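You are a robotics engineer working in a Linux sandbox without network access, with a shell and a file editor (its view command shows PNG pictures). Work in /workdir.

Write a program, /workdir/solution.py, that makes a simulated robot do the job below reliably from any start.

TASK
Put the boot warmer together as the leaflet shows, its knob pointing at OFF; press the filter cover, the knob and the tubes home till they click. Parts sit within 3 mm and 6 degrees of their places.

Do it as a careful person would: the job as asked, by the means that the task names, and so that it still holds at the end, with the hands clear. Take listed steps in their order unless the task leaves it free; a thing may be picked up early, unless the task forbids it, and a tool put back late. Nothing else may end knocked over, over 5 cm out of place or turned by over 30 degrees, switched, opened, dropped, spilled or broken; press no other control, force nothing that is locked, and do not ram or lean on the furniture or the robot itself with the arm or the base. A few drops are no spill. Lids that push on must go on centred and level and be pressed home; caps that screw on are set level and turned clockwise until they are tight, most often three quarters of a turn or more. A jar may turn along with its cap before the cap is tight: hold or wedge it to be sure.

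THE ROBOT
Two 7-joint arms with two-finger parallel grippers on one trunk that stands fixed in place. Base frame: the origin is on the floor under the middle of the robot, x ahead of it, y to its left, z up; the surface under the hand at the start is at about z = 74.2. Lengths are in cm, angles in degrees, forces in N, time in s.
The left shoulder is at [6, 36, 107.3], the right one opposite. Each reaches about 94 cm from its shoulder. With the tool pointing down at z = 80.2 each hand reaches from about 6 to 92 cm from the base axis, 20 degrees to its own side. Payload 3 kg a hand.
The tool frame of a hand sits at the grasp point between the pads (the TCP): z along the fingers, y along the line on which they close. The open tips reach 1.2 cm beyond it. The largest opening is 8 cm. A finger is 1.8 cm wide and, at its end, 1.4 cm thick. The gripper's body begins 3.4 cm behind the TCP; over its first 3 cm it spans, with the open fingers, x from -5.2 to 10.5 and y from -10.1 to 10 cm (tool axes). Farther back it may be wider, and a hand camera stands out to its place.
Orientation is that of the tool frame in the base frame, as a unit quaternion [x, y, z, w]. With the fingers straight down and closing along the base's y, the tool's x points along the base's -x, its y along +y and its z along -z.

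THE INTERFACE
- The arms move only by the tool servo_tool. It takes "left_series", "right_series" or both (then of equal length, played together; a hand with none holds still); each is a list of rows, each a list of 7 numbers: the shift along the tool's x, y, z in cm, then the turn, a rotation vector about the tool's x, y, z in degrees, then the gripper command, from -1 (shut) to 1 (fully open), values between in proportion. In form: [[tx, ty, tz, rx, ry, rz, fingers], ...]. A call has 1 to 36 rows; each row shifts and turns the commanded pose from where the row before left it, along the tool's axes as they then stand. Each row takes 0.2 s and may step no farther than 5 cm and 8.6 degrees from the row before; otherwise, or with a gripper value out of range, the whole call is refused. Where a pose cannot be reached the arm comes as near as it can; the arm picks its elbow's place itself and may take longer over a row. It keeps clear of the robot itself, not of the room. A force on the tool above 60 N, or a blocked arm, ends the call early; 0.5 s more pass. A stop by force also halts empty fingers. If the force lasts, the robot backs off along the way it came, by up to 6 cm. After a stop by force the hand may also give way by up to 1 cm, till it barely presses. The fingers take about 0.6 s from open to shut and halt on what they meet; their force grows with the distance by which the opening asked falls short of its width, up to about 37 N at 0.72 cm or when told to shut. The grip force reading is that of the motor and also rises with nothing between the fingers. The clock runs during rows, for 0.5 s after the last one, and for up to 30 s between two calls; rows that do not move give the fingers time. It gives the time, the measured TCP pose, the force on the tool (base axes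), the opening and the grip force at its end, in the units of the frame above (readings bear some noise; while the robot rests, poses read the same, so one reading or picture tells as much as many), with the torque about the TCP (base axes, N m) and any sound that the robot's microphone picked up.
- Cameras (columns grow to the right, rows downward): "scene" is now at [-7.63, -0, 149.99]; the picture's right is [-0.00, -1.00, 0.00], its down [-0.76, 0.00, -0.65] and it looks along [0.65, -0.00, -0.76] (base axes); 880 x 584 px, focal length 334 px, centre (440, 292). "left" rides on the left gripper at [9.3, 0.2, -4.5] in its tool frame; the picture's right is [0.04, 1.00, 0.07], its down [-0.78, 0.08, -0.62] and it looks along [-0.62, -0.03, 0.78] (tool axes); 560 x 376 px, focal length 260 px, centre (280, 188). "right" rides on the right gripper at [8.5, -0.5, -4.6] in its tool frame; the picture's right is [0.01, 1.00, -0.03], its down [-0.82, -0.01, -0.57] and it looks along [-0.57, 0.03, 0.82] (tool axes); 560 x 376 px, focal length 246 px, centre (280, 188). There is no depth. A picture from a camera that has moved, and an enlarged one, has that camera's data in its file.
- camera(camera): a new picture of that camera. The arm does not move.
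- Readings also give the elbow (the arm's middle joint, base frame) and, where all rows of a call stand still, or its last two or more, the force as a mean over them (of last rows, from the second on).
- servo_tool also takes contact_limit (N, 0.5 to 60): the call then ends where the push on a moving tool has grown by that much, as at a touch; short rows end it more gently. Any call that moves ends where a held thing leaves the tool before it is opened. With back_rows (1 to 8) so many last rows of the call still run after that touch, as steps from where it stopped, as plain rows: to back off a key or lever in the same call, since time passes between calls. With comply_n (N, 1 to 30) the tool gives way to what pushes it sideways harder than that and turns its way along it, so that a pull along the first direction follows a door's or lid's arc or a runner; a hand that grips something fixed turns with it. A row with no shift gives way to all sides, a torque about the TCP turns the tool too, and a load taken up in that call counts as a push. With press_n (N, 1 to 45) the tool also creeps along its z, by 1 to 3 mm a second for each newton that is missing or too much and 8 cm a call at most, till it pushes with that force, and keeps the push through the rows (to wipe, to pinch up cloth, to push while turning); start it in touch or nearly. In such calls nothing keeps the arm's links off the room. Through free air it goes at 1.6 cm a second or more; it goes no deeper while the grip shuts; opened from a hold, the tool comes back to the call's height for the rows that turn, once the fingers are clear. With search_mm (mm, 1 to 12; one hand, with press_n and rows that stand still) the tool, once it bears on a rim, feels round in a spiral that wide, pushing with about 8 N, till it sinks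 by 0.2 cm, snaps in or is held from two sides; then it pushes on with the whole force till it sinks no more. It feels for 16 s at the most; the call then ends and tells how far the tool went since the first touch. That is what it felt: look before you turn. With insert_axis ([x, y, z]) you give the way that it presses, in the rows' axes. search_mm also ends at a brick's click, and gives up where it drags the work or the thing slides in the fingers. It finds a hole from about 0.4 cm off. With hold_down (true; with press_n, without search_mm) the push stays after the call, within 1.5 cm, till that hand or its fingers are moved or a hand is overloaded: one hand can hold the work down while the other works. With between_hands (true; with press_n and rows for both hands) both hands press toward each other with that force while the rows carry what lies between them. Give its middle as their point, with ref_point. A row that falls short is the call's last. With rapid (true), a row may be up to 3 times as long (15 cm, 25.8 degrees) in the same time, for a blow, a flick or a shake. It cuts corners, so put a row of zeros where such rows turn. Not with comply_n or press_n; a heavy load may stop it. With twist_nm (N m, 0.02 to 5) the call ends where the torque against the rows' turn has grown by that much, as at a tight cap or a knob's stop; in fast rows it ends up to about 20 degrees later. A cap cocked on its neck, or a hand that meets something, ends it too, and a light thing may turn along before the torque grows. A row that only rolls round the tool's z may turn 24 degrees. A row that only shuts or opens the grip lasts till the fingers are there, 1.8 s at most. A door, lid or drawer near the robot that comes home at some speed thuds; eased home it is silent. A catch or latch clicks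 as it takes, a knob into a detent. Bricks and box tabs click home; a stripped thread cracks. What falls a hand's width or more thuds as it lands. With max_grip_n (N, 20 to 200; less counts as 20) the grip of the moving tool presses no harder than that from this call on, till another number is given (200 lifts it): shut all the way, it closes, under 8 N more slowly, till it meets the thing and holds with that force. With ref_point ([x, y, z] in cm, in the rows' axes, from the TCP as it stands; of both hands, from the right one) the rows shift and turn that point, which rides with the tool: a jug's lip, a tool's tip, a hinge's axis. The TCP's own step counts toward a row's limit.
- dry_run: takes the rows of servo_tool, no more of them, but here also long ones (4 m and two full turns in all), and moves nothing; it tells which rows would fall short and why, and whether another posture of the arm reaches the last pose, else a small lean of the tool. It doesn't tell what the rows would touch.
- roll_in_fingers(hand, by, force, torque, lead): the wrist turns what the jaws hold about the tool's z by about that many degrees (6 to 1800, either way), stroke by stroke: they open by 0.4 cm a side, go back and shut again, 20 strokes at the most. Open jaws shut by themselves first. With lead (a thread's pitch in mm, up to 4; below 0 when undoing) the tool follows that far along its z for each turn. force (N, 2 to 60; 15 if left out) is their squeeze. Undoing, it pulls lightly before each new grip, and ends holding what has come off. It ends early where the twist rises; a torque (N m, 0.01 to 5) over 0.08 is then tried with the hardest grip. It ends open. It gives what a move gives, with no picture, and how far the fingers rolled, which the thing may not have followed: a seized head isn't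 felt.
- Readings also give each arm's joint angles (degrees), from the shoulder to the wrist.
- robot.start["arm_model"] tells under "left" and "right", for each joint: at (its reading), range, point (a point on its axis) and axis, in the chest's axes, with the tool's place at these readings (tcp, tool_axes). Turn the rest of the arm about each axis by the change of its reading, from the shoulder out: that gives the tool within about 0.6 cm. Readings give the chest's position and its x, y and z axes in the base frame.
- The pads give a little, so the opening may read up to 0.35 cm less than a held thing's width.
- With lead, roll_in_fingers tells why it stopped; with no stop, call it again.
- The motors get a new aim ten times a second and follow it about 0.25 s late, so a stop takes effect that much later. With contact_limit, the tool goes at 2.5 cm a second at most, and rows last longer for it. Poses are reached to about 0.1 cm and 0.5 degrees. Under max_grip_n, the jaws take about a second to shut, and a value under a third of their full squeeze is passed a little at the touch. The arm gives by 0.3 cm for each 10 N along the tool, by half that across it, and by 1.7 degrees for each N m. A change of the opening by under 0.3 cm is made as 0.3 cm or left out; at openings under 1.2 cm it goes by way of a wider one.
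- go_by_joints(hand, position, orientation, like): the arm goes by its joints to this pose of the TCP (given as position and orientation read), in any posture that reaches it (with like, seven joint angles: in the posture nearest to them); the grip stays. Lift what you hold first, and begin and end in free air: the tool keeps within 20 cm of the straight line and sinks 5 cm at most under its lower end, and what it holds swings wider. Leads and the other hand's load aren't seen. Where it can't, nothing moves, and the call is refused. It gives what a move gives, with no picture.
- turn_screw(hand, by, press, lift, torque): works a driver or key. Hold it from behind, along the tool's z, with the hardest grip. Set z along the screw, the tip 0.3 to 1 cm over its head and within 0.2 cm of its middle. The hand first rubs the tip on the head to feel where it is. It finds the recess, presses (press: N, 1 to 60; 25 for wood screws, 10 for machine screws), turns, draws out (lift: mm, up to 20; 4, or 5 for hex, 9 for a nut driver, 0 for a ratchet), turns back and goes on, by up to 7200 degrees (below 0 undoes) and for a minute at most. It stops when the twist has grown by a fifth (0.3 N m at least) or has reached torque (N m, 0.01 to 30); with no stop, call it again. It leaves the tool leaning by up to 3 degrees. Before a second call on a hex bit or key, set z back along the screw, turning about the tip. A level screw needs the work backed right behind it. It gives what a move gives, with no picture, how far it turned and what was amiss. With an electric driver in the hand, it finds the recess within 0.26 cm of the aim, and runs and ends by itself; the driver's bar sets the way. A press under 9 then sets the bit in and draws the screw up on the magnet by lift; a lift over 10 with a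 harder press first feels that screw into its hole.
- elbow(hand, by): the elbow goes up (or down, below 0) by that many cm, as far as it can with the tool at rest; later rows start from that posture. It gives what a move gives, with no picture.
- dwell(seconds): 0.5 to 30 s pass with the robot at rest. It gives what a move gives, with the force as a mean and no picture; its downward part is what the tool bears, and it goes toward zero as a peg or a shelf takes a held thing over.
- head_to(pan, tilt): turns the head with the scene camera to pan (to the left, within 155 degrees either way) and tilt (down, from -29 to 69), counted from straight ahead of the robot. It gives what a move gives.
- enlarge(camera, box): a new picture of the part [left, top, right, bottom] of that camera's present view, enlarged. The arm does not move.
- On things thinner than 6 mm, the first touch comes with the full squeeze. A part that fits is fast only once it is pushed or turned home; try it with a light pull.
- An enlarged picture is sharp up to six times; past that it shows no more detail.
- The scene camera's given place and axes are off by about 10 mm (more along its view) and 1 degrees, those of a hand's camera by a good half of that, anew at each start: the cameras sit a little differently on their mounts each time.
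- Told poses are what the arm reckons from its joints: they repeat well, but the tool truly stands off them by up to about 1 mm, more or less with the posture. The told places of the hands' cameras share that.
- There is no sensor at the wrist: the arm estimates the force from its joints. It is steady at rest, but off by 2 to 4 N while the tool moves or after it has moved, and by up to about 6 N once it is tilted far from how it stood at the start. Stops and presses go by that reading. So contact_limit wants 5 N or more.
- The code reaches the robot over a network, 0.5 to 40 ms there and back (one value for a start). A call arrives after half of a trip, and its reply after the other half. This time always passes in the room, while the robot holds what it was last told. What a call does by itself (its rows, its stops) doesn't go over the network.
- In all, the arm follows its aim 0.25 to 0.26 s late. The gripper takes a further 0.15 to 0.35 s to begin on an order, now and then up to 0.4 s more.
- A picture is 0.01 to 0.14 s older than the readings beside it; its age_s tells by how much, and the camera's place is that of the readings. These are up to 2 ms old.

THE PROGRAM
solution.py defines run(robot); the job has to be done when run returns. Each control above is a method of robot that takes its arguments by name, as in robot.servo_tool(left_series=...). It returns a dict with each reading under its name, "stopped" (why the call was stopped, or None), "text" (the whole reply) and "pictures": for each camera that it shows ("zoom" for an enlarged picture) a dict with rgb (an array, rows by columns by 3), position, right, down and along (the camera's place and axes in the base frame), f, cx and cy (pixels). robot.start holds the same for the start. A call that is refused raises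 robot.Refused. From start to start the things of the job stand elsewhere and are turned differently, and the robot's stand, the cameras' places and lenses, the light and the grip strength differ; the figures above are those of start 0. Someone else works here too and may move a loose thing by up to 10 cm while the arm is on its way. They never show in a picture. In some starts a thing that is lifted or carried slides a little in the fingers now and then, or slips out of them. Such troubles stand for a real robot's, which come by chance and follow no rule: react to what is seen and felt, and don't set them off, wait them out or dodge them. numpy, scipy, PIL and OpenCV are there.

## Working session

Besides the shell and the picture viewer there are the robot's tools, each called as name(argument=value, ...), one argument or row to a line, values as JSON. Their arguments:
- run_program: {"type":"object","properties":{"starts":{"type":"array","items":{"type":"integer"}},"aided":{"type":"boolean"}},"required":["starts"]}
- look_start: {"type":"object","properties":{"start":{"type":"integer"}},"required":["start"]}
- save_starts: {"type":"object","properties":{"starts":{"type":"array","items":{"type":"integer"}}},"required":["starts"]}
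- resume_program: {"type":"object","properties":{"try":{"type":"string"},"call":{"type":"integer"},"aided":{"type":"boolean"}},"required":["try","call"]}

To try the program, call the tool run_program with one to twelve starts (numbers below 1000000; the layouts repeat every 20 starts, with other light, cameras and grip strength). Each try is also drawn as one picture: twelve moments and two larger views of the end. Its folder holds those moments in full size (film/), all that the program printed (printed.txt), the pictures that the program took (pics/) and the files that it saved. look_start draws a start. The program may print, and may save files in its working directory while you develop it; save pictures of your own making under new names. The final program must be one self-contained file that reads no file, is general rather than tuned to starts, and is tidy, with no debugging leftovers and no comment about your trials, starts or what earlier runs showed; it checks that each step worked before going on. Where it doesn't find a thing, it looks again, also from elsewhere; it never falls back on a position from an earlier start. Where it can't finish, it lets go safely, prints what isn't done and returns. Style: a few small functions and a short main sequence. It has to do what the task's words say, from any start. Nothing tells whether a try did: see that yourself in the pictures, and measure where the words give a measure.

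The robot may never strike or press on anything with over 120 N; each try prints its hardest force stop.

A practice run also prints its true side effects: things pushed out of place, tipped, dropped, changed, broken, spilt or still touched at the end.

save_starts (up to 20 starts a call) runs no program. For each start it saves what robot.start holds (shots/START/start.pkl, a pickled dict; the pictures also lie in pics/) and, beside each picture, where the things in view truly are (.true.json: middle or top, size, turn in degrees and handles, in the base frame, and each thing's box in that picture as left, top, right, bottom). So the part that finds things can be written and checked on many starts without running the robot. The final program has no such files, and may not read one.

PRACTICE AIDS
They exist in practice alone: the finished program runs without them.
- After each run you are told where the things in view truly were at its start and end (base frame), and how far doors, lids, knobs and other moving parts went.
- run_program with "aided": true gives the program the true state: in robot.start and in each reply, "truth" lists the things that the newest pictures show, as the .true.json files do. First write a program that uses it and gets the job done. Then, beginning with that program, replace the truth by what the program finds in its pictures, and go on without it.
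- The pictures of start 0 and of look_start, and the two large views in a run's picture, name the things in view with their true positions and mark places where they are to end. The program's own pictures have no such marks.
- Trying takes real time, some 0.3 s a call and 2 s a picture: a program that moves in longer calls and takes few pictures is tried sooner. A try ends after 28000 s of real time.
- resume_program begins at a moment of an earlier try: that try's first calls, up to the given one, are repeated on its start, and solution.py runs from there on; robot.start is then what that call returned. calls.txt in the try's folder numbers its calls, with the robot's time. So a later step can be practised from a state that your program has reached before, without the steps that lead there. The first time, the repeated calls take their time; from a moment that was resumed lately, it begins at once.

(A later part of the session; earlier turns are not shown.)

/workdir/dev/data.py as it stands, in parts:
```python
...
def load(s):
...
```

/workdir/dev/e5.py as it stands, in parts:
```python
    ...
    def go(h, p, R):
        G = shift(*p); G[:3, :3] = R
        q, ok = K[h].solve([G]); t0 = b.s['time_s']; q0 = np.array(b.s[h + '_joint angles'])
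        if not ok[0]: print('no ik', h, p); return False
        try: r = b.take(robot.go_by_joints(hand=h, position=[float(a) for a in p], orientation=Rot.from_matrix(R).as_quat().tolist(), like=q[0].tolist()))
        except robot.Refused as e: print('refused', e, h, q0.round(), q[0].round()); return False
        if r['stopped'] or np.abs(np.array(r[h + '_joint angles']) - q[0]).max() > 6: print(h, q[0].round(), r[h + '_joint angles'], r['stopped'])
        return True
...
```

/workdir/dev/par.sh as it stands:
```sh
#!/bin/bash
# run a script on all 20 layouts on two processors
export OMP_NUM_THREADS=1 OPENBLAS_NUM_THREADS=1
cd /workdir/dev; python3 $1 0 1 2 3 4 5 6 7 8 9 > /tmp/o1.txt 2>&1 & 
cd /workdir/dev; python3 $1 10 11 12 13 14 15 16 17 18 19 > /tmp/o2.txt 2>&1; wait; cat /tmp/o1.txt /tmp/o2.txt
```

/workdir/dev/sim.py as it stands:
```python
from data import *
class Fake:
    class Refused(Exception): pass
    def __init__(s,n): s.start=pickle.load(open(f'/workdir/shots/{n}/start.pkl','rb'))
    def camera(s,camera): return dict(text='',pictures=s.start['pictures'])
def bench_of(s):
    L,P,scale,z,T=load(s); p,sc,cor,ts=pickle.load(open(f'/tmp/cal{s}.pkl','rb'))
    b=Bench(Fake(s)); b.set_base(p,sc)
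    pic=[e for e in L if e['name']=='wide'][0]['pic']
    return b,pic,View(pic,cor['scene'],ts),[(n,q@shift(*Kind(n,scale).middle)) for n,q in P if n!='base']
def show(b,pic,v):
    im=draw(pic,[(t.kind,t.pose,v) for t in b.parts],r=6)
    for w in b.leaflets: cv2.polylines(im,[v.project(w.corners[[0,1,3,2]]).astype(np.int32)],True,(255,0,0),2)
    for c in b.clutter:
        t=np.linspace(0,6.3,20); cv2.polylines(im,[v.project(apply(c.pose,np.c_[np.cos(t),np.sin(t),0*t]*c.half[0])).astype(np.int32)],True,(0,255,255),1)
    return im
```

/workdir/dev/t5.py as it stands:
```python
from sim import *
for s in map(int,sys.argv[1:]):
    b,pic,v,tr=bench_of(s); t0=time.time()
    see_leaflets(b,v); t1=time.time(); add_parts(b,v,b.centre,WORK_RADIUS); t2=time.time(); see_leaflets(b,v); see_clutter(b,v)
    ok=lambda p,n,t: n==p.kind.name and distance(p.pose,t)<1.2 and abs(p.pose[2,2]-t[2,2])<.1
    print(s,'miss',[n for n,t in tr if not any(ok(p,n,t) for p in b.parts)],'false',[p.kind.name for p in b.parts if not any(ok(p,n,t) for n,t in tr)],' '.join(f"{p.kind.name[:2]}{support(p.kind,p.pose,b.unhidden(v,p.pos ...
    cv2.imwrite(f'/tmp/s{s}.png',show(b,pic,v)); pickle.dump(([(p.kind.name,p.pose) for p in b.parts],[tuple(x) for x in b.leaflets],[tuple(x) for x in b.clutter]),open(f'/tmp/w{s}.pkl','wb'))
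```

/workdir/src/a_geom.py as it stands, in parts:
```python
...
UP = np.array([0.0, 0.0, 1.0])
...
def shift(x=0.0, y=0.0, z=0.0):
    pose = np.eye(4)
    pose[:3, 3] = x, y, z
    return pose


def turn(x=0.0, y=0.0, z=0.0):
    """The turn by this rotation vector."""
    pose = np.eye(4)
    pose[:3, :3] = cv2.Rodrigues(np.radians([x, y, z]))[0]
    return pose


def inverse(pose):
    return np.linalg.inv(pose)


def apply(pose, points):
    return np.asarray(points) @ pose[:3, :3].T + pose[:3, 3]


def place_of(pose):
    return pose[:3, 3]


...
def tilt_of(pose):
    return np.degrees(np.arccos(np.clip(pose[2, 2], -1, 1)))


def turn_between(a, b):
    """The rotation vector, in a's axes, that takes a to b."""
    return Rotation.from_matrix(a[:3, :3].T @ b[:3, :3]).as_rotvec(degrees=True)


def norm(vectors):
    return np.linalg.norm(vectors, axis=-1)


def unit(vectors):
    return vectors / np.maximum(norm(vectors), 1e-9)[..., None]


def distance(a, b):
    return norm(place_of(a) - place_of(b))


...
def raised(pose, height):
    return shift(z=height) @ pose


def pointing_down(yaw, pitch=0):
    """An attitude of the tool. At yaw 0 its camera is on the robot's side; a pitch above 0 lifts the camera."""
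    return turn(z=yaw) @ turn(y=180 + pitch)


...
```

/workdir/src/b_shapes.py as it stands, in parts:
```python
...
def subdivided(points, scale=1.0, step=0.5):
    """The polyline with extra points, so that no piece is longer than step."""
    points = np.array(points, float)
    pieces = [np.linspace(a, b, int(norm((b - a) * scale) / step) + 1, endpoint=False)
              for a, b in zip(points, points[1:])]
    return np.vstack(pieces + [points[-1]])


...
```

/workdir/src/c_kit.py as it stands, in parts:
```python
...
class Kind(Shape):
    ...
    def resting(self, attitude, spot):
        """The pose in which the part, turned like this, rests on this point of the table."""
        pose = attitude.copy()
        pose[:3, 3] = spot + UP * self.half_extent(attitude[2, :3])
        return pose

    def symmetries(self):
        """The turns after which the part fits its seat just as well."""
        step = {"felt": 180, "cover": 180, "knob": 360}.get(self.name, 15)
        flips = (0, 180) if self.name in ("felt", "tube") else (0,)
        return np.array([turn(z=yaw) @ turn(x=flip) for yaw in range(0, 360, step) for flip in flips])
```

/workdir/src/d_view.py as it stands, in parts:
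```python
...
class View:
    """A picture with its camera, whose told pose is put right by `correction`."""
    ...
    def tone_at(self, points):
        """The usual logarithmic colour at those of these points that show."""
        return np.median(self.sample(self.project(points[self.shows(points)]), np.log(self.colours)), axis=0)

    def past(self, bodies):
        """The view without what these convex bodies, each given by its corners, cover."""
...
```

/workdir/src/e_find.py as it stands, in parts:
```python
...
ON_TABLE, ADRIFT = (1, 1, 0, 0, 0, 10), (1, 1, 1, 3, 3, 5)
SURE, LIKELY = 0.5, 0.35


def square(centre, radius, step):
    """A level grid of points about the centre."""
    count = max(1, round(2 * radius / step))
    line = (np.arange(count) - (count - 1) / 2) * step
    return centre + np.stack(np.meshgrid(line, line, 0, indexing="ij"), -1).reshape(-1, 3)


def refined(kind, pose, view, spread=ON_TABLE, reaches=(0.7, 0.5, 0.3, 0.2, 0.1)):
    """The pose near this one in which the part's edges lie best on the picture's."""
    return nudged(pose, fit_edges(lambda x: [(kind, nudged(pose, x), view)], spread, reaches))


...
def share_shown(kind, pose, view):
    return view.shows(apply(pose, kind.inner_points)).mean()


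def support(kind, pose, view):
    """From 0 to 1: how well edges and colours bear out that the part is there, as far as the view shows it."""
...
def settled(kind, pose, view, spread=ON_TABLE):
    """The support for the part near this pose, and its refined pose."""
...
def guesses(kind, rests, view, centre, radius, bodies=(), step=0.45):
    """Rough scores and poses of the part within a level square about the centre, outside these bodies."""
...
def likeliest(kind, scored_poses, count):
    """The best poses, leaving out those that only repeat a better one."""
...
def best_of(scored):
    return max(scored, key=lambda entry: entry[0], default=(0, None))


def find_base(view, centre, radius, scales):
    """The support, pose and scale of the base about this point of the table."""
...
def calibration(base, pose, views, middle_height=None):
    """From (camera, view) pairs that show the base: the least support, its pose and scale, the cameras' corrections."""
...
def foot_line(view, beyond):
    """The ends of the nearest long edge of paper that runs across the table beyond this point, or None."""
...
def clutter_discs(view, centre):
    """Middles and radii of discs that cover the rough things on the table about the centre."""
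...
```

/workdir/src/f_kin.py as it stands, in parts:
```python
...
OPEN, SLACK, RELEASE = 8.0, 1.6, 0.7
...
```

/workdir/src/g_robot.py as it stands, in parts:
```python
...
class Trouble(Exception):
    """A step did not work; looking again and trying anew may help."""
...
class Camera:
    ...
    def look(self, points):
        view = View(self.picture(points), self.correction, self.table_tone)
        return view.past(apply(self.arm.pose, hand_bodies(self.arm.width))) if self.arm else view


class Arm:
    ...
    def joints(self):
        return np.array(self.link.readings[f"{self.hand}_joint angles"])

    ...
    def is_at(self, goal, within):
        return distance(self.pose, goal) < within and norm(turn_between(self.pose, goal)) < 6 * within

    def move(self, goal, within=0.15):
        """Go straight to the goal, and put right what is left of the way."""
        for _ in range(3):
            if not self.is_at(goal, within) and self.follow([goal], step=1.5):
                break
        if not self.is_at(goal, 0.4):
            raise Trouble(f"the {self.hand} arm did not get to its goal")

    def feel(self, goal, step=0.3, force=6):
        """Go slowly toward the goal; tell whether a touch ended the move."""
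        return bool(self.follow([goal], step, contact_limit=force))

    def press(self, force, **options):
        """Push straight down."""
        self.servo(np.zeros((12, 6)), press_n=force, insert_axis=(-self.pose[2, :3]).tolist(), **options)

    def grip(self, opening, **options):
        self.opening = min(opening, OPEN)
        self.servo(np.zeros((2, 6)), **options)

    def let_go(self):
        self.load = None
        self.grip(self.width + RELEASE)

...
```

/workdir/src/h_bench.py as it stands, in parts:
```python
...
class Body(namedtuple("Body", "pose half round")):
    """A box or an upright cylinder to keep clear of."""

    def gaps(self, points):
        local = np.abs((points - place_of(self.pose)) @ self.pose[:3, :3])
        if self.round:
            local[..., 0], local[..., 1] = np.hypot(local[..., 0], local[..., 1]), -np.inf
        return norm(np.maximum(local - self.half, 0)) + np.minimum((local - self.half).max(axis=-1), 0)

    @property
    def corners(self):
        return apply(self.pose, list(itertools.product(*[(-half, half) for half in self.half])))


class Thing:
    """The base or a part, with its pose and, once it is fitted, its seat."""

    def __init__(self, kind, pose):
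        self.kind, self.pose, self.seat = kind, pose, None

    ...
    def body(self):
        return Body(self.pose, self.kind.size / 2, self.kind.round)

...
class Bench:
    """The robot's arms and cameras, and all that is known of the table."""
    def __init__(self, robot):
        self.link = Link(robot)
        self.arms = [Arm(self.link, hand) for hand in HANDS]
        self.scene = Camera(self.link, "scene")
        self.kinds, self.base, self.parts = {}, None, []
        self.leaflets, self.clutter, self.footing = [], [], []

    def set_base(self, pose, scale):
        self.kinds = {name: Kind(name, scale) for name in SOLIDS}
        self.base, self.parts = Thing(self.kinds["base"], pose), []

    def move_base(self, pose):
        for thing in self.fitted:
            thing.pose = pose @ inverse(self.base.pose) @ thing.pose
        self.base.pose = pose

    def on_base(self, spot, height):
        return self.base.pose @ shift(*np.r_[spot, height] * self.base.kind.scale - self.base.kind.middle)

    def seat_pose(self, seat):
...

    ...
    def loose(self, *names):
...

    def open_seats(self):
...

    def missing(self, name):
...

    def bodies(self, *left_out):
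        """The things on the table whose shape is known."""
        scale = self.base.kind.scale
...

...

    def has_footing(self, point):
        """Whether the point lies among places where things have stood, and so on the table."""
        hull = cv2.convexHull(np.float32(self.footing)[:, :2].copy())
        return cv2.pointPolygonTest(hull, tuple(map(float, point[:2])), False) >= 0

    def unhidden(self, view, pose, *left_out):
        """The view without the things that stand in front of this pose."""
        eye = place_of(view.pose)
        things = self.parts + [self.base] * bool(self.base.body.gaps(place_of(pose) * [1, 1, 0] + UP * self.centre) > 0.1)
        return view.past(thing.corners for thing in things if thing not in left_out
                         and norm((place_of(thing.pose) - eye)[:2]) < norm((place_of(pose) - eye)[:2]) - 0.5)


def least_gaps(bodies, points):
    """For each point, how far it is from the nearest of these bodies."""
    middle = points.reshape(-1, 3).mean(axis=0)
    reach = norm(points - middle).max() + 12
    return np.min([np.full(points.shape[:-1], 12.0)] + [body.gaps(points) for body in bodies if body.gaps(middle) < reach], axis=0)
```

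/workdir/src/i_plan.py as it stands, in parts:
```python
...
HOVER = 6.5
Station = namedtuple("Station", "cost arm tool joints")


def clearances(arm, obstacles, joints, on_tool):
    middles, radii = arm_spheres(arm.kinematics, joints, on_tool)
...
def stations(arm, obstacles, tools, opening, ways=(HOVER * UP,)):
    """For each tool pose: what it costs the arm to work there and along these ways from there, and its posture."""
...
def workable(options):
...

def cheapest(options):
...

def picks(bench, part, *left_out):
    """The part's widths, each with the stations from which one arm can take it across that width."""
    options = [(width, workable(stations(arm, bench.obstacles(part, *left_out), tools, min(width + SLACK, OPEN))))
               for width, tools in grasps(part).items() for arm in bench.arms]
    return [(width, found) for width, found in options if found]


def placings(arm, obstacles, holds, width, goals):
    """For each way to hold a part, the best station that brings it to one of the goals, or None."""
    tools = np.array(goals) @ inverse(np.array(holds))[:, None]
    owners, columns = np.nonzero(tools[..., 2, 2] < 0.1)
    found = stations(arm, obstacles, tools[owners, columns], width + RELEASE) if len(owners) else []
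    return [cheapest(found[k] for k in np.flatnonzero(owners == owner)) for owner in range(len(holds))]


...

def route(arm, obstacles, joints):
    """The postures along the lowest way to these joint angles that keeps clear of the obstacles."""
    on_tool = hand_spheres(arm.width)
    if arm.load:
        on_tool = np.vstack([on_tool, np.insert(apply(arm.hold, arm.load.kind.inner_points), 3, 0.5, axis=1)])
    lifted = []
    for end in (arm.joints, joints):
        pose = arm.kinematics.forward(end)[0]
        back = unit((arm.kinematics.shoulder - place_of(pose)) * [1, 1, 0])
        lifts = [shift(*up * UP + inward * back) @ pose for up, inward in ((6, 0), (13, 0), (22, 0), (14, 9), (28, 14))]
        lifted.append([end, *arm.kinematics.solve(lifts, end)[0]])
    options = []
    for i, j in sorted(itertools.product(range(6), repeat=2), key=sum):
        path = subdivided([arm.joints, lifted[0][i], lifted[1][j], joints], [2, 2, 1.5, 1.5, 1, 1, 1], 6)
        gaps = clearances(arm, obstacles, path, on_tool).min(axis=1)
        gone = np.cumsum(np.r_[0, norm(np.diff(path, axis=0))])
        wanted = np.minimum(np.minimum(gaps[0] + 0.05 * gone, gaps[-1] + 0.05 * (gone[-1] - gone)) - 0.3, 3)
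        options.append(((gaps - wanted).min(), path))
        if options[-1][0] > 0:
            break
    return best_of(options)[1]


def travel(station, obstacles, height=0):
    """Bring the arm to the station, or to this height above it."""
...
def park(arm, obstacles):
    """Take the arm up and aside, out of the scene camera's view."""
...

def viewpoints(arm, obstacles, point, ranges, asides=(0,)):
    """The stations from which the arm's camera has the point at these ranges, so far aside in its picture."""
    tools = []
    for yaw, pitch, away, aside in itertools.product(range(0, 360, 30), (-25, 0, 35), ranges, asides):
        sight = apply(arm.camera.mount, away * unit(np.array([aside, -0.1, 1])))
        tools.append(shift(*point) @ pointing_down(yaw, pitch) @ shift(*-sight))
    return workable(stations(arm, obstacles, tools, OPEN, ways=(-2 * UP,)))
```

View /tmp/a.png

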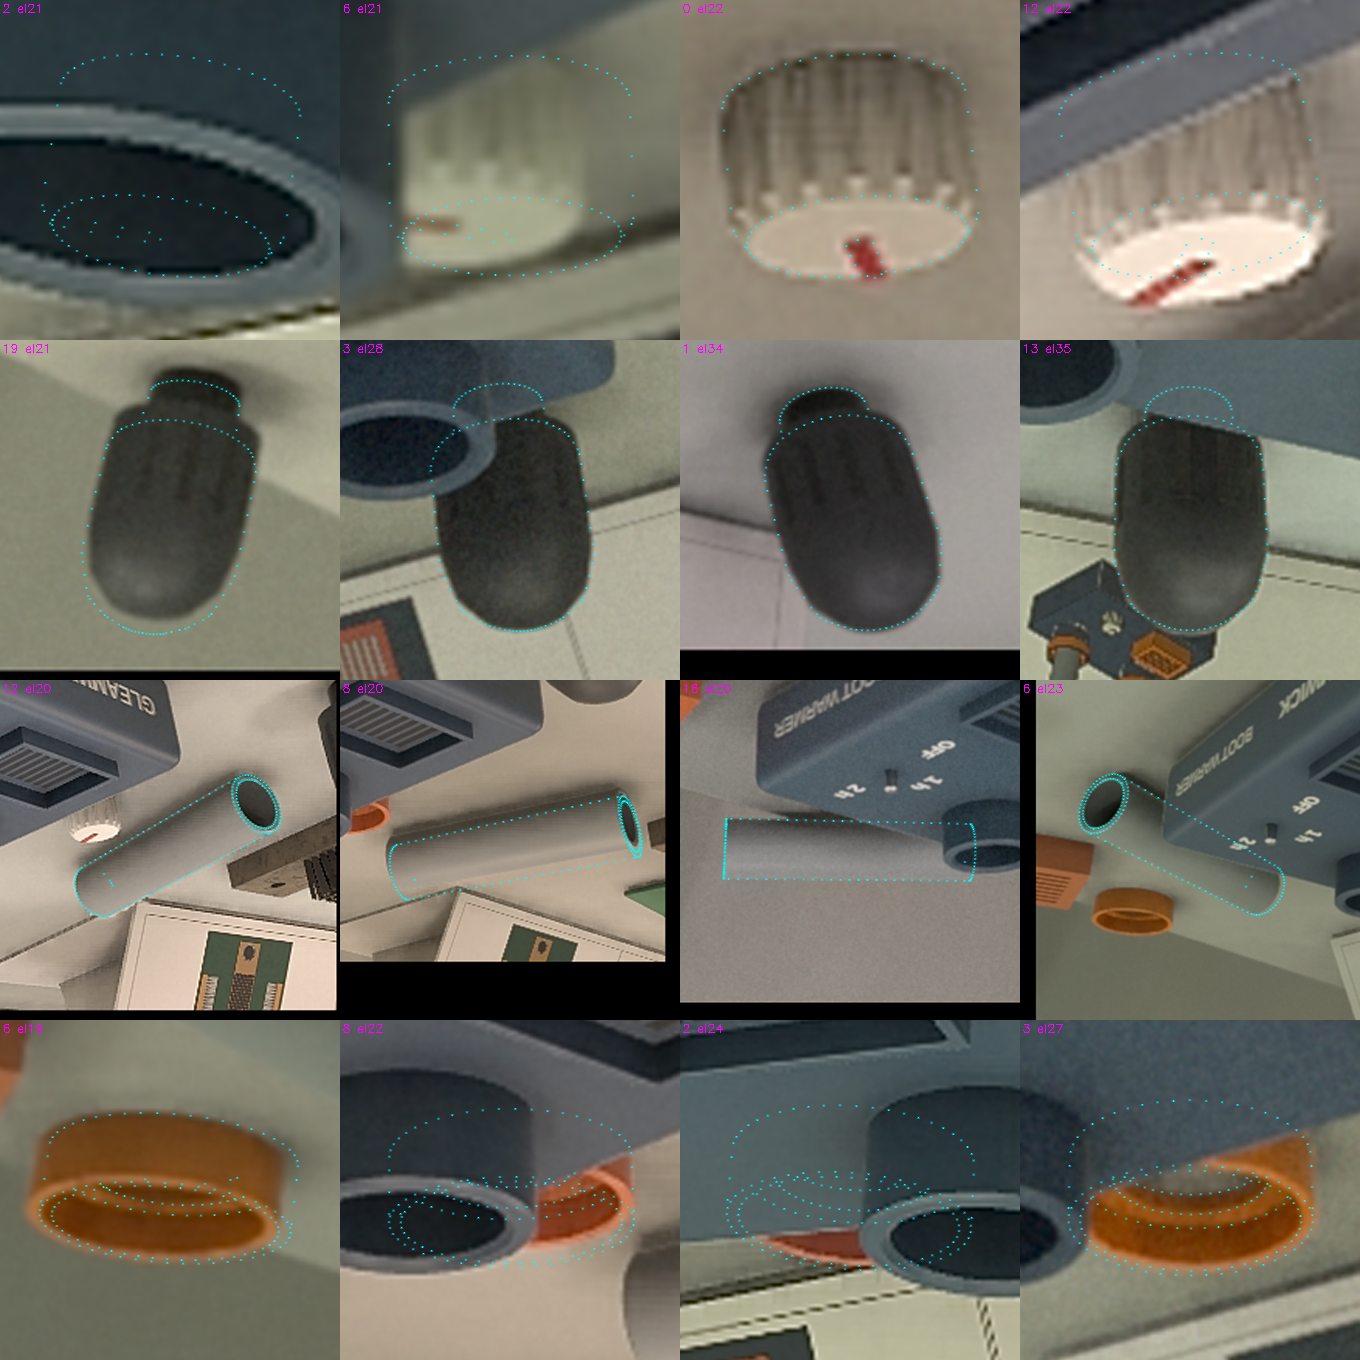

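```bash
cd /workdir && cat > src/j_survey.py <<'E'
# ---------------------------------------------------------------- looking round

WORK_RADIUS, TALLEST_PART, FINGERTIPS = 45, 17, 1.2


def ball(centre, radius):
    return centre + radius * unit(np.array(list(itertools.product((-1, 0, 1), repeat=3))))


def slab(point, height):
    """A body that covers the whole table up to this height above the point."""
    return Body(shift(*point), np.array([200, 200, height]), False)


def work_area(centre):
    return square(centre + [0, 5, 0], WORK_RADIUS, 5) * [0.7, 1, 1] + centre * [0.3, 0, 0]


def see_leaflets(bench, view):
    """Note the leaflets as boards that lean back from their foot lines."""
    bench.leaflets = []
    view = view.past(thing.corners for thing in [bench.base] + bench.parts)
    while len(bench.leaflets) < 3 and (ends := foot_line(view, bench.centre)) is not None:
        x, y, _ = ends[1] - ends[0]
        foot = shift(*ends.mean(axis=0)) @ turn(z=np.degrees(np.arctan2(-x, y)))
        half = np.array([12, max(np.hypot(x, y) / 2 + 1, 20), 15.5])
        bench.leaflets.append(Body(foot @ turn(y=18) @ shift(half[0], 0, half[2]), half, False))
        view = view.past([bench.leaflets[-1].grown(2).corners])


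def see_clutter(bench, view):
    view = view.past(thing.corners for thing in [bench.base] + bench.parts + bench.leaflets)
    bench.clutter = [Body(shift(*middle), np.array([radius, radius, 2 + radius]), True)
                     for middle, radius in clutter_discs(view, bench.centre)]


def finds(bench, kind, rests, view, centre, radius):
    """Such parts, resting like this, at the places that nothing else takes up, with their scores."""
    taken = bench.bodies() + [leaflet.grown([0, 20, 0]) for leaflet in bench.leaflets]
    for pose in likeliest(kind, guesses(kind, rests, view.past([]), centre, radius, taken), 12):
        clear_view = bench.unhidden(view, pose)
        score, pose = settled(kind, pose, clear_view)
        refuted = sum(other.kind is kind and distance(other.pose, pose) < 1 for other in bench.refuted)
        yield score * min(1, share_shown(kind, pose, clear_view) / 0.7) * 0.8 ** refuted, Thing(kind, pose)


def add_parts(bench, view, centre, radius):
    """Search the view for the parts that are not accounted for: the easiest to see and the usual rests first."""
    for rests, name in itertools.product((RESTS, ODD_RESTS), ("cover", "cup", "nozzle", "knob", "tube", "felt")):
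        found = finds(bench, bench.kinds[name], rests[name], view, centre, radius) if bench.missing(name) else []
        for score, part in sorted(found, key=lambda entry: -entry[0]):
            has_room = np.percentile(least_gaps(bench.bodies(), apply(part.pose, part.kind.inner_points)), 20) > 0
            if score > ENOUGH[name] and has_room and bench.missing(name):
                bench.parts.append(part)


def still_there(bench, part, view):
    view = bench.unhidden(view, part.pose, part)
    return (share_shown(part.kind, part.pose, view) < 0.6
            or support(part.kind, refined(part.kind, part.pose, view, reaches=(0.4, 0.3, 0.2)), view) > SURE)


def track_base(bench, view):
    """Follow the base, in case it has been moved."""
    base, covered = bench.base, [part.corners for part in bench.fitted]
    score, pose = settled(base.kind, base.pose, view.past(covered))
    if score < 0.6:
        score, pose, _ = best_of([(score, pose, None), find_base(view, bench.centre, 15, [base.kind.scale])])
    if score < LIKELY:
        raise Trouble("the base is not to be seen")
    if norm(apply(pose, base.kind.corners) - base.corners).max() > 0.2:
        bench.move_base(pose)
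        view = bench.scene.look(base.corners).past(part.corners for part in bench.fitted)
        bench.move_base(refined(base.kind, pose, view))


def look_round(bench):
    """Clear the scene camera's view and bring what is known of the table up to date."""
    for arm in bench.arms:
        park(arm, bench.obstacles())
    view = bench.scene.look(work_area(bench.centre))
    track_base(bench, view)
    bench.parts = [part for part in bench.parts if part.seat or still_there(bench, part, view)]
    if not bench.fitted:
        see_leaflets(bench, view)
    add_parts(bench, view, bench.centre, WORK_RADIUS)
    if not bench.fitted:
        see_leaflets(bench, view)
    see_clutter(bench, view)


def look_from_above(bench, *names):
    """Search with the hands' cameras, on the base and round it, for such parts as the scene camera does not show."""
    for offset in ((0, 0, DECK * bench.base.kind.scale), (8, 16, 0), (8, -16, 0), (-15, 22, 0), (-15, -22, 0), (5, 40, 0)):
        point, obstacles = bench.centre + offset, bench.obstacles() + [slab(bench.centre, TALLEST_PART)]
        if not any(map(bench.missing, names)):
            break
        station = cheapest(option._replace(cost=option.cost + 30 * (option.tool @ arm.camera.mount)[2, 2])
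                           for arm in bench.arms if not arm.load for option in viewpoints(arm, obstacles, point, (34, 45)))
        if station:
            go_to(bench, station, obstacles=obstacles)
            view = station.arm.camera.look(ball(point, 22))
            for level in {point[2], bench.centre[2]}:
                add_parts(bench, view, np.r_[point[:2], level], 12 if level > bench.centre[2] else 22)


def base_views(bench, arm, count=5):
    """Pictures of the base that the arm's camera takes from stations as unlike each other as can be."""
    middle, outline = place_of(bench.base.pose), bench.base.body.grown([3, 3, 0]).corners
    obstacles = [slab(bench.centre, TALLEST_PART), *[leaflet.grown(4) for leaflet in bench.leaflets]]
    options = viewpoints(arm, obstacles, middle, (27, 38, 52), (-0.55, 0, 0.55))
    options = options[:max(20, len(options) * 2 // 3)]
    traits = np.array([np.r_[option.tool[:3, 0], option.tool[:3, 2], apply(inverse(option.tool), middle) / 25] for option in options])
    chosen = [0]
    while len(chosen) < count:
        chosen.append(norm(traits[:, None] - traits[chosen]).min(axis=1).argmax())
    pictures = []
    for station in sorted((options[k] for k in chosen), key=lambda option: option.joints[6]):
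        go_to(bench, station, obstacles=obstacles)
        pictures.append(arm.camera.picture(outline))
    park(arm, obstacles)
    table = square(bench.centre, 20, 1)
    arm.camera.table_tone = np.median([View(picture).past([outline]).tone_at(table) for picture in pictures], axis=0)
    return [View(picture, table_tone=arm.camera.table_tone) for picture in pictures]


def calibrate(bench, views, deck_height=None):
    """Settle the base's pose, the kit's size and the cameras' corrections."""
    base = bench.base
    middle_height = deck_height and deck_height - DECK * base.kind.scale + base.kind.middle[2]
    score, pose, scale, corrections = calibration(base.kind, base.pose, views, middle_height)
    if score < LIKELY:
        raise Trouble("the pictures of the base do not agree")
    bench.set_base(pose, scale)
    for camera in [bench.scene] + [arm.camera for arm in bench.arms]:
        camera.correction = corrections[camera.name]


def felt_deck_height(bench):
    """The height of the base's top by a light touch, or None if no hand gets there."""
    spot = raised(bench.on_base((0, 1), DECK), FINGERTIPS + 0.5)
    tools = [spot @ pointing_down(yaw) for yaw in range(0, 360, 15)]
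    station = cheapest(option for arm in bench.arms for option in stations(arm, bench.obstacles(), tools, 1.3))
    if not station:
        return None
    arm = station.arm
    go_to(bench, station, HOVER, opening=1.3)
    arm.move(raised(station.tool, 0.7))
    touched = arm.feel(raised(station.tool, -1.7), step=0.15)
    if touched:
        arm.press(8, rows=4)
    height = arm.pose[2, 3] - FINGERTIPS
    arm.move(raised(station.tool, HOVER))
    park(arm, bench.obstacles())
    return height if touched and abs(height + FINGERTIPS + 0.5 - spot[2, 3]) < 0.8 else None


def get_bearings(bench):
    """Find the base, calibrate the cameras on it, and find the parts."""
    centre = np.array([60, 0, ROUGH_TABLE_HEIGHT])
    for arm in bench.arms:
        park(arm, [slab(centre, TALLEST_PART)])
    picture = bench.scene.picture(work_area(centre))
    bench.scene.table_tone = View(picture).tone_at(square(centre + [5, 15, 0], 20, 1))
    view = View(picture, table_tone=bench.scene.table_tone)
    score, pose, scale = find_base(view, centre, WORK_RADIUS, USUAL_SCALE * np.array([0.93, 1, 1.07]))
    if score < LIKELY:
        raise Trouble("the base is not to be seen")
    bench.set_base(pose, scale)
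    see_leaflets(bench, view)
    views = [(arm.hand, view) for arm in bench.arms for view in base_views(bench, arm)]
    views.append(("scene", View(bench.scene.picture(bench.base.corners), table_tone=bench.scene.table_tone)))
    calibrate(bench, views)
    look_round(bench)
    calibrate(bench, views, felt_deck_height(bench))
    look_round(bench)
    look_from_above(bench, *bench.kinds)
    bench.footing = [*bench.base.body.corners, *[place_of(part.pose) for part in bench.parts]]


E
cat > src/k_act.py <<'E'
# ---------------------------------------------------------------- handling parts

IN_HAND, IN_PLACE = (0.5, 0.2, 0.5, 0.5, 3, 0.5), (0.5, 0.5, 0.3, 0.3, 0.3, 2)
SOFT = ("felt", "cup")


def look_closely(bench, arm, part):
    """Measure the part from right above it, and tell the shift from where it was thought to be."""
    kind, before = part.kind, part.pose
    view = bench.unhidden(arm.camera.look(part.body.grown(2.5).corners), before, part)
    spot = np.r_[place_of(before)[:2], part.corners[:, 2].min()]
    spread = ON_TABLE if spot[2] < bench.centre[2] + 0.3 else ADRIFT
    others = likeliest(kind, guesses(kind, RESTS[kind.name] + ODD_RESTS[kind.name], view, spot, 4), 4)
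    found = [settled(kind, pose, view, spread) for pose in [before] + others]
    score, pose = best_of((score - 0.1 * (abs(tilt_of(pose) - tilt_of(before)) > 45), pose) for score, pose in found)
    if found[0][0] > score - 0.03:
        score, pose = found[0]
    if score < LIKELY:
        bench.parts.remove(part)
        bench.refuted.append(part)
        raise Trouble(f"the {kind.name} is not where it was seen")
    part.pose = pose
    if norm(part.corners - apply(before, kind.corners)).max() > 1.2:
        raise Trouble(f"the {kind.name} lies otherwise than it was seen")
    return pose @ inverse(before)


def pick(bench, plan):
    arm, part = plan.pick.arm, plan.part
    go_to(bench, plan.pick, HOVER, opening=plan.width + SLACK)
    tool = look_closely(bench, arm, part) @ plan.pick.tool
    arm.move(raised(tool, HOVER - 1))
    if arm.feel(tool, step=0.5, force=8) and not arm.is_at(tool, 0.3):
        arm.move(raised(tool, HOVER))
        raise Trouble(f"the hand met something over the {part.kind.name}")
    arm.grip(0, max_grip_n=20 if part.kind.name in SOFT else 200)
    if abs(arm.width - plan.width) < 0.8:
        arm.load, arm.hold = part, inverse(arm.pose) @ part.pose
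        bench.parts.remove(part)
    else:
        arm.grip(max(plan.width + SLACK, arm.width + RELEASE))
    arm.move(raised(tool, HOVER))
    if not arm.load:
        raise Trouble(f"the fingers missed the {part.kind.name}")


def measure_hold(arm, view):
    """Find how the part sits in the fingers; it may have slid."""
    kind, view = arm.load.kind, view.at(inverse(arm.pose) @ view.pose)
    slips = [shift(x, 0, z) for x in (-0.8, 0, 0.8) for z in (-0.6, 0, 0.8)] + [turn(y=angle) for angle in (-20, -10, 10, 20)]
    found = [settled(kind, slip @ arm.hold, view, IN_HAND) for slip in slips]
    score, hold = best_of((score - 0.02 * distance(hold, arm.hold), hold) for score, hold in found)
    if score < LIKELY:
        raise Trouble(f"the {kind.name} cannot be made out in the fingers")
    arm.hold = hold


def seat_in_view(bench, seat, view):
    """The seat's pose as this view shows it, or as it is known if the view does not show what carries it."""
    carrier = bench.carrier(seat)
    view = view.past(part.corners for part in bench.fitted if carrier is bench.base)
    if share_shown(carrier.kind, carrier.pose, view) < 0.1:
        return bench.seat_pose(seat)
    score, pose = settled(carrier.kind, carrier.pose, view, IN_PLACE)
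    if score < LIKELY:
        raise Trouble("the base is not where it was seen")
    return pose @ inverse(carrier.pose) @ bench.seat_pose(seat)


def nearest_alike(kind, goal, pose):
    """Of the poses in which the part sits as in the goal, the one that is turned least from this pose."""
    return min(goal @ kind.symmetries(), key=lambda alike: norm(turn_between(pose, alike)))


def aim(bench, arm, seat, target):
    """From over the seat, measure the part and the seat in one picture. The tool's pose for letting go."""
    kind = arm.load.kind
    for _ in range(3):
        held = Thing(kind, arm.pose @ arm.hold)
        view = arm.camera.look(np.vstack([held.body.grown(1).corners, ball(place_of(bench.on_base(seat.spot, seat.rim)), 4)]))
        measure_hold(arm, view)
        held.pose = arm.pose @ arm.hold
        goal = raised(seat_in_view(bench, seat, view.past([held.corners])), bench.slide(seat))
        tool = nearest_alike(kind, goal, held.pose) @ inverse(arm.hold)
        if arm.is_at(raised(tool, target.hover), 0.7):
            break
        arm.move(raised(tool, target.hover))
    return tool


def lower_into(bench, arm, seat, tool):
    """Feel the part down into its seat, searching round if it comes to stand on the rim."""
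    depth = bench.depth(seat)
    arm.move(raised(tool, depth + 1.3), within=0.04)
    if arm.feel(raised(tool, -0.1), step=0.25) and arm.pose[2, 3] - tool[2, 3] > depth - 0.35:
        arm.press(10, search_mm=4)
        if arm.pose[2, 3] - tool[2, 3] > depth - 0.2:
            raise Trouble(f"the {seat.name} does not go in")
    if seat.name in CLICKING or arm.pose[2, 3] - tool[2, 3] > 0.25:
        arm.press(20 if seat.name in CLICKING else 10, comply_n=5)


def press_home(bench, arm, seat):
    """Press on the part's top with the fingertips, harder and harder, till it clicks."""
    clicks, opening = bench.link.clicks, CLICKING[seat.name]
    top = raised(bench.seat_pose(seat), bench.kinds[seat.name].middle[2] + FINGERTIPS)
    tools = [top @ pointing_down(yaw, pitch) for yaw in range(0, 360, 15) for pitch in (-20, 0, 20)]
    station = cheapest(stations(arm, bench.obstacles(), tools, opening))
    if not station:
        return
    standing = Thing(bench.kinds[seat.name], raised(bench.seat_pose(seat), 0.5))
    go_to(bench, station, 3.5, opening, bench.obstacles() + [standing.body])
    if arm.feel(raised(station.tool, -0.5)):
        for force in (30, 45):
            if bench.link.clicks == clicks:
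                arm.press(force, comply_n=5)
        if bench.link.clicks == clicks:
            arm.move(raised(station.tool, 1.5))
            arm.feel(raised(station.tool, -2.5), step=0.12, force=50)
    arm.move(raised(station.tool, HOVER))


def inspect(bench, arm, part, seat, clicked):
    """Look whether the part sits in its seat, and note it as fitted or as loose."""
    kind, placed = part.kind, Thing(part.kind, bench.seat_pose(seat))
    arm.grip(OPEN)
    view = arm.camera.look(placed.body.grown(3).corners)
    goal = seat_in_view(bench, seat, view.past([placed.corners] * (seat.name != "cup")))
    view = view.past([bench.carrier(seat).corners] * (seat.name == "cup"))
    score, part.pose = best_of(settled(kind, raised(goal, height), view, ADRIFT) for height in (0, 0.7))
    miss = place_of(part.pose) - place_of(goal)
    skew = norm(turn_between(goal, part.pose)[:3 if len(kind.symmetries()) < 5 else 2])
    sits = score > LIKELY and norm(miss[:2]) < 0.3 and abs(miss[2]) < 0.4 and skew < 5
    if sits or clicked:
        part.seat, part.pose = seat, placed.pose
    if part.seat or score > LIKELY:
        bench.parts.append(part)
    if not part.seat:
        raise Trouble(f"the {seat.name} does not sit right")
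    if not sits:
        bench.doubts.append(f"the {seat.name} clicked, but does not look as if it sat right")
    if seat.name in CLICKING and not clicked:
        bench.doubts.append(f"the {seat.name} sits in its place, but was not heard to click")


def carry(bench, arm, target):
    """Bring the held part over the target."""
    station = placings(arm, [arm.hold], arm.width, target)[0]
    if not station:
        raise Trouble(f"the {arm.load.kind.name} cannot be brought to its place as it is held")
    go_to(bench, station, target.hover)
    return station


def fit(bench, arm, seat):
    """Put the held part into this seat."""
    part, target, clicks = arm.load, seat_target(bench, seat), bench.link.clicks
    carry(bench, arm, target)
    tool = aim(bench, arm, seat, target)
    try:
        lower_into(bench, arm, seat, tool)
    except Trouble:
        if arm.load:
            arm.move(raised(tool, target.hover))
            raise
    if arm.load:
        arm.let_go()
    arm.move(raised(arm.pose, target.hover))
    if seat.name in CLICKING and bench.link.clicks == clicks:
        press_home(bench, arm, seat)
    inspect(bench, arm, part, seat, seat.name in CLICKING and bench.link.clicks > clicks)


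def set_down(bench, arm, target):
    part, tool = arm.load, carry(bench, arm, target).tool
    arm.feel(raised(tool, -0.3), step=0.4)
    part.pose = arm.pose @ arm.hold
    part.pose = part.kind.resting(part.pose, np.r_[place_of(part.pose)[:2], bench.centre[2]])
    arm.let_go()
    bench.parts.append(part)
    arm.move(raised(tool, target.hover))


def push(bench, plan):
    arm = plan.start.arm
    go_to(bench, plan.start, HOVER, opening=OPEN)
    blocked = arm.feel(plan.start.tool, step=0.5, force=8) or arm.feel(shift(*plan.way) @ plan.start.tool, force=10)
    arm.move(raised(arm.pose, HOVER))
    bench.parts.remove(plan.part)
    if blocked:
        raise Trouble(f"the hand met something as it pushed the {plan.part.kind.name}")


E
cat > src/l_way.py <<'E'
# ---------------------------------------------------------------- making way

Push = namedtuple("Push", "cost part start way after")


def fitting(bench, parts, seats):
    """The best transfer of one of these parts to one of these seats, or None."""
    return cheapest(plan for part in parts for seat in seats if (plan := transfer(bench, part, seat_target(bench, seat))))


def free_spots(bench, part, count=6):
    """The most open places of the table."""
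    spots = np.array([spot for spot in square(bench.centre, WORK_RADIUS, 2) if bench.has_footing(spot)])
    room = least_gaps(bench.clutter + bench.bodies(part), spots + UP)
    for _ in range(count):
        if room.max() > part.kind.size.min():
            yield spots[room.argmax()]
            room[norm(spots - spots[room.argmax()]) < 8] = 0


def resting_places(bench, part):
    """The part as it could be set down elsewhere, each time with the target for that."""
    kind = part.kind
    for spot, (rest, period) in itertools.product(free_spots(bench, part), RESTS[kind.name]):
        for yaw in range(0, 360 if kind.name == "knob" else max(period, 1), 45):
            moved = Thing(kind, kind.resting(turn(z=yaw) @ rest, spot))
            if least_gaps(bench.clutter + bench.bodies(part), moved.corners).min() > 1.5:
                yield moved, Target(moved.pose @ kind.symmetries(), bench.obstacles(part), HOVER, None)


def removal(bench, part, wanted, seats):
    """A transfer of the part to a free spot after which the wanted part can be fitted, or None."""
    for moved, target in resting_places(bench, part) if picks(bench, part) else []:
        plan = transfer(bench, part, target)
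        if plan and fitting(bench.supposing(part, moved, before=seats[0]), [moved if wanted is part else wanted], seats):
            return plan
    return None


def pushes(bench, tube):
    """The ways to push a lying tube along or across its axis with the open fingers."""
    along = unit(tube.pose[:3, 2] * [1, 1, 0])
    across, others = np.cross(UP, along), bench.clutter + bench.bodies(tube)
    heading = np.degrees(np.arctan2(across[1], across[0]))
    reaches = (along, tube.kind.size[2] / 2 + OPEN / 2 + 2.6), (across, tube.kind.size[0] / 2 + 1)
    for sign, (axis, reach), length in itertools.product((1, -1), reaches, (4, 7, 11, 16, 21)):
        way, start = sign * axis * length, place_of(tube.pose) - sign * axis * (reach + 0.7)
        swept = tube.corners[::10] + subdivided([0 * way, way], step=2)[1:, None]
        if least_gaps(others, swept).min() > 0.7 and bench.has_footing(place_of(tube.pose) + way, margin=4):
            tools = [shift(*start + lift * UP) @ pointing_down(heading + yaw, pitch)
                     for yaw in (0, 180) for pitch in (-22, -15, 0, 15, 22) for lift in (0.2, 0.9)]
            way += sign * axis * 0.7
            station = cheapest(moving for arm in bench.arms
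                               for lowered, moving in zip(stations(arm, bench.obstacles(), tools, OPEN),
                                                          stations(arm, bench.obstacles(tube), tools, OPEN, (way, way + HOVER * UP)))
                               if lowered.cost < np.inf)
            if station:
                yield Push(station.cost + length / 3, tube, station, way, Thing(tube.kind, shift(*sign * axis * length) @ tube.pose))


def freeing_push(bench, tube, seats):
    """The first of one or two pushes after which the tube can be taken, or None."""
    firsts = [(plan, bench.supposing(tube, plan.after)) for plan in workable(pushes(bench, tube))]
    seconds = ((plan, after.supposing(plan.after, then.after)) for plan, after in firsts
               for then in workable(pushes(after, plan.after)) if abs(unit(then.way) @ unit(plan.way)) < 0.5)
    return next((plan for plan, after in itertools.chain(firsts, seconds) if picks(after, after.parts[-1])), None)


def make_way(bench, parts, seats):
    """Move one thing so that one of these parts can be brought to one of these seats."""
    for wanted in parts:
        near = [other for other in bench.loose() if other is not wanted and distance(other.pose, wanted.pose) < 25]
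        blockers = (other for other in near if fitting(bench.supposing(other, before=seats[0]), [wanted], seats))
        for part in itertools.chain([wanted], blockers):
            if plan := removal(bench, part, wanted, seats):
                pick(bench, plan)
                return set_down(bench, plan.pick.arm, plan.target)
    for tube in parts:
        if tube.kind.name == "tube" and tilt_of(tube.pose) > 45 and (plan := freeing_push(bench, tube, seats)):
            return push(bench, plan)
    raise Trouble(f"no way was found to take the {seats[0].name}")


E
cat > src/m_main.py <<'E'
# ---------------------------------------------------------------- the job

ATTEMPTS = 12


def shut_in_later(bench):
    """The cups and nozzles that could not be taken once the tubes stand, each with its seats."""
    for part in bench.loose("cup", "nozzle"):
        seats = [seat for seat in SEATS if seat.name == part.kind.name]
        if not fitting(bench.supposing(before=seats[0]), [part], seats):
            yield part, seats


def next_move(bench, foresee):
    """Fit the next part of the leaflet, or do one thing that this needs first."""
    name = bench.open_seats()[0].name
    seats = [seat for seat in bench.open_seats() if seat.name == name]
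    if not bench.loose(name):
        look_from_above(bench, name)
    if not bench.loose(name):
        raise Trouble(f"no {name} is to be seen")
    if foresee and name == "tube" and len(seats) == 2:
        for part, later_seats in shut_in_later(bench):
            return make_way(bench, [part], later_seats)
        for tube in bench.loose(name):
            if not fitting(bench, [tube], seats):
                return make_way(bench, [tube], seats)
    plan = fitting(bench, bench.loose(name), seats)
    if not plan:
        return make_way(bench, bench.loose(name), seats)
    pick(bench, plan)
    return fit(bench, plan.pick.arm, plan.target.seat)


def empty_hands(bench):
    """Set down on the table whatever a hand still holds."""
    for arm in bench.arms:
        for _, target in resting_places(bench, arm.load) if arm.load else []:
            if placings(arm, [arm.hold], arm.width, target)[0]:
                set_down(bench, arm, target)
                break


def attempt(step, *arguments):
    """Do a step; tell whether it went through, and print why if it did not."""
    try:
        step(*arguments)
    except Trouble as trouble:
        print(f"Setback: {trouble}.")
        return False
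    return True


def fit_next(bench):
    """Tell whether one more part could be fitted."""
    fitted = len(bench.fitted)
    for round_ in range(ATTEMPTS):
        attempt(next_move, bench, round_ < ATTEMPTS - 4)
        attempt(look_round, bench)
        attempt(empty_hands, bench)
        if len(bench.fitted) > fitted:
            return True
    return False


def run(robot):
    bench = Bench(robot)
    if not any(attempt(get_bearings, bench) for _ in range(3)):
        print("Not done: the base could not be located, so nothing was fitted.")
        return
    while bench.open_seats() and fit_next(bench):
        pass
    faults = bench.doubts + [f"a {seat.name} is not fitted" for seat in bench.open_seats()]
    print(f"Not done: {'; '.join(faults)}." if faults else "The boot warmer is put together.")
E
python3 - <<'E'
import re
p='/workdir/src/h_bench.py'; s=open(p).read()
s=s.replace('''    @property
    def corners(self):
        return apply(self.pose, list(''','''    def grown(self, margin):
        return self._replace(half=self.half + margin)

    @property
    def corners(self):
        return apply(self.pose, list(''')
s=s.replace("self.leaflets, self.clutter, self.footing = [], [], []","self.leaflets, self.clutter, self.footing = [], [], []\n        self.refuted, self.doubts = [], []")
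s=s.replace('''    @property
    def centre(self):''','''    def slide(self, seat):
        """How far above its seat a part is let go: the palm keeps the hand from taking a cup down its tube."""
        return max((seat.rim - seat.floor) * self.base.kind.scale - 4.4, 0)

    def depth(self, seat):
        """How far below the seat's rim the hand takes the part."""
        return (seat.rim - seat.floor) * self.base.kind.scale - self.slide(seat)

    def carrier(self, seat):
        """The fitted tube or the base on which the seat is."""
        return next((part for part in self.fitted if part.seat[:2] == ("tube", seat.spot) and part.seat != seat), self.base)

    def supposing(self, gone=None, *added, before=SEATS[0]):
        """The bench as it would be without one part, with these others, and with all seats before this one filled."""
        bench = copy.copy(self)
        bench.parts = [part for part in self.parts if part is not gone]
        bench.parts += [Thing(self.kinds[seat.name], self.seat_pose(seat), seat)
                        for seat in self.open_seats() if SEATS.index(seat) < SEATS.index(before)] + list(added)
        return bench

    @property
    def centre(self):''')
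s=s.replace('''    def __init__(self, kind, pose):
        self.kind, self.pose, self.seat = kind, pose, None''','''    def __init__(self, kind, pose, seat=None):
        self.kind, self.pose, self.seat = kind, pose, seat''')
s=s.replace("def has_footing(self, point):","def has_footing(self, point, margin=0):").replace("point[:2])), False) >= 0","point[:2])), True) >= -margin")
a=s.index("        things = self.parts + [self.base] *"); b=s.index("def least_gaps")
s=s[:a]+'''        low = pose[2, 3] < self.centre[2] + DECK
        nearer = [thing for thing in self.parts + [self.base] * bool(low) if thing not in left_out
                  and norm((place_of(thing.pose) - eye)[:2]) < norm((place_of(pose) - eye)[:2]) - 0.5]
        return view.past(thing.corners for thing in nearer + self.leaflets * bool(pose[2, 3] < self.centre[2] + 2.5))


'''+s[b:]
open(p,'w').write(s)
p='/workdir/src/i_plan.py'; s=open(p).read()
a=s.index("def placings"); b=s.index("def route")
s=s[:a]+'''def seat_target(bench, seat):
    goals = raised(bench.seat_pose(seat), bench.slide(seat)) @ bench.kinds[seat.name].symmetries()
    beneath = [part for part in bench.fitted if part.seat.spot == seat.spot]
    return Target(goals, bench.obstacles(*beneath), bench.depth(seat) + 4.5, seat)


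def placings(arm, holds, width, target):
    """For each way to hold a part, the best station that brings it to the target, or None."""
    tools = target.goals @ inverse(np.array(holds))[:, None]
    owners, columns = np.nonzero(tools[..., 2, 2] < 0.1)
    if not len(owners):
        return [None] * len(holds)
    found = stations(arm, target.obstacles, tools[owners, columns], width + RELEASE, (target.hover * UP,))
    return [cheapest(found[k] for k in np.flatnonzero(owners == owner)) for owner in range(len(holds))]


def transfer(bench, part, target):
    """The best way to bring the part to the target, or None."""
    options = []
    for width, found in picks(bench, part):
        ends = placings(found[0].arm, [inverse(pick.tool) @ part.pose for pick in found], width, target)
        options += [Transfer(pick.cost + end.cost, part, width, pick, target) for pick, end in zip(found, ends) if end]
    return cheapest(options)


'''+s[b:]
s=s.replace('''"cost arm tool joints")
''','''"cost arm tool joints")
Target = namedtuple("Target", "goals obstacles hover seat")
Transfer = namedtuple("Transfer", "cost part width pick target")
''')
s=s.replace("def picks(bench, part, *left_out):","def picks(bench, part):").replace("bench.obstacles(part, *left_out)","bench.obstacles(part)")
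s=s.replace('''def viewpoints(''','''def go_to(bench, station, height=0, opening=None, obstacles=None):
    """Park the other arm, set the fingers and travel to the station."""
    obstacles = obstacles or bench.obstacles()
    for arm in bench.arms:
        if arm is not station.arm:
            park(arm, obstacles)
    if opening:
        station.arm.opening = min(opening, OPEN)
    travel(station, obstacles, height)


def viewpoints(''')
open(p,'w').write(s)
p='/workdir/src/e_find.py'; s=open(p).read()
s=s.replace("SURE, LIKELY = 0.5, 0.35",'SURE, LIKELY = 0.5, 0.35\nENOUGH = {"felt": 0.6, "cover": 0.6, "knob": 0.55, "tube": 0.48, "cup": 0.7, "nozzle": 0.65}')
open(p,'w').write(s)
p='/workdir/src/j_survey.py'; s=open(p).read()
s=s.replace("view.past([])","view"); open(p,'w').write(s)
E
dev/par.sh t5.py
```

```text
0 miss [] false [] co92 cu91 cu91 no85 no85 kn68 tu78 tu71 fe73 6 1 4
1 miss [] false [] co89 cu94 cu93 no96 no85 kn81 tu84 tu84 fe77 8 1 4
2 miss ['cup'] false ['cup'] co74 cu0 no93 no88 kn73 tu76 tu62 fe68 cu79 7 1 4
3 miss [] false [] co93 cu95 cu90 no97 no86 kn80 tu74 tu72 fe73 12 1 4
4 miss ['felt'] false [] co94 cu95 cu93 no87 no84 kn80 tu81 tu68 4 1 5
5 miss [] false [] co92 cu93 cu91 no95 no86 kn82 tu77 tu54 fe80 16 1 4
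6 miss ['tube'] false [] co89 cu93 cu92 no91 no88 kn77 tu66 fe76 13 1 4
7 miss ['knob'] false ['knob'] co75 cu93 cu94 no89 no84 tu77 tu71 fe72 kn78 6 1 4
8 miss ['tube'] false [] co95 cu94 cu92 no88 no81 kn75 tu78 fe74 11 1 4
9 miss [] false [] co93 cu93 cu93 no96 no85 kn71 tu72 tu55 fe83 10 1 4
10 miss [] false [] co94 cu94 cu93 no94 no87 kn84 tu80 tu69 fe87 6 1 4
11 miss [] false [] co92 cu94 cu93 no90 no87 kn80 tu79 tu77 fe68 17 1 4
12 miss ['tube'] false ['tube'] co65 cu93 cu95 no86 no85 kn71 tu72 tu49 fe72 15 1 4
13 miss [] false [] co94 cu93 cu91 no86 no80 kn78 tu78 tu66 fe82 14 1 4
14 miss ['knob'] false ['knob'] co92 cu92 cu92 no90 no87 tu68 tu69 fe71 kn77 6 1 4
15 miss ['knob'] false [] co96 cu95 cu93 no94 no91 tu76 tu70 fe74 9 1 5
16 miss [] false [] co73 cu95 cu95 no91 no87 kn79 tu81 tu66 fe82 7 1 4
17 miss [] false [] co77 cu94 cu94 no96 no94 kn80 tu70 tu70 fe79 10 1 4
18 miss [] false [] co92 cu94 cu90 no91 no87 kn81 tu75 tu73 fe81 6 1 4
19 miss ['cup'] false ['cup'] co82 cu0 no89 no86 kn79 tu73 tu70 fe84 cu89 15 1 4
```

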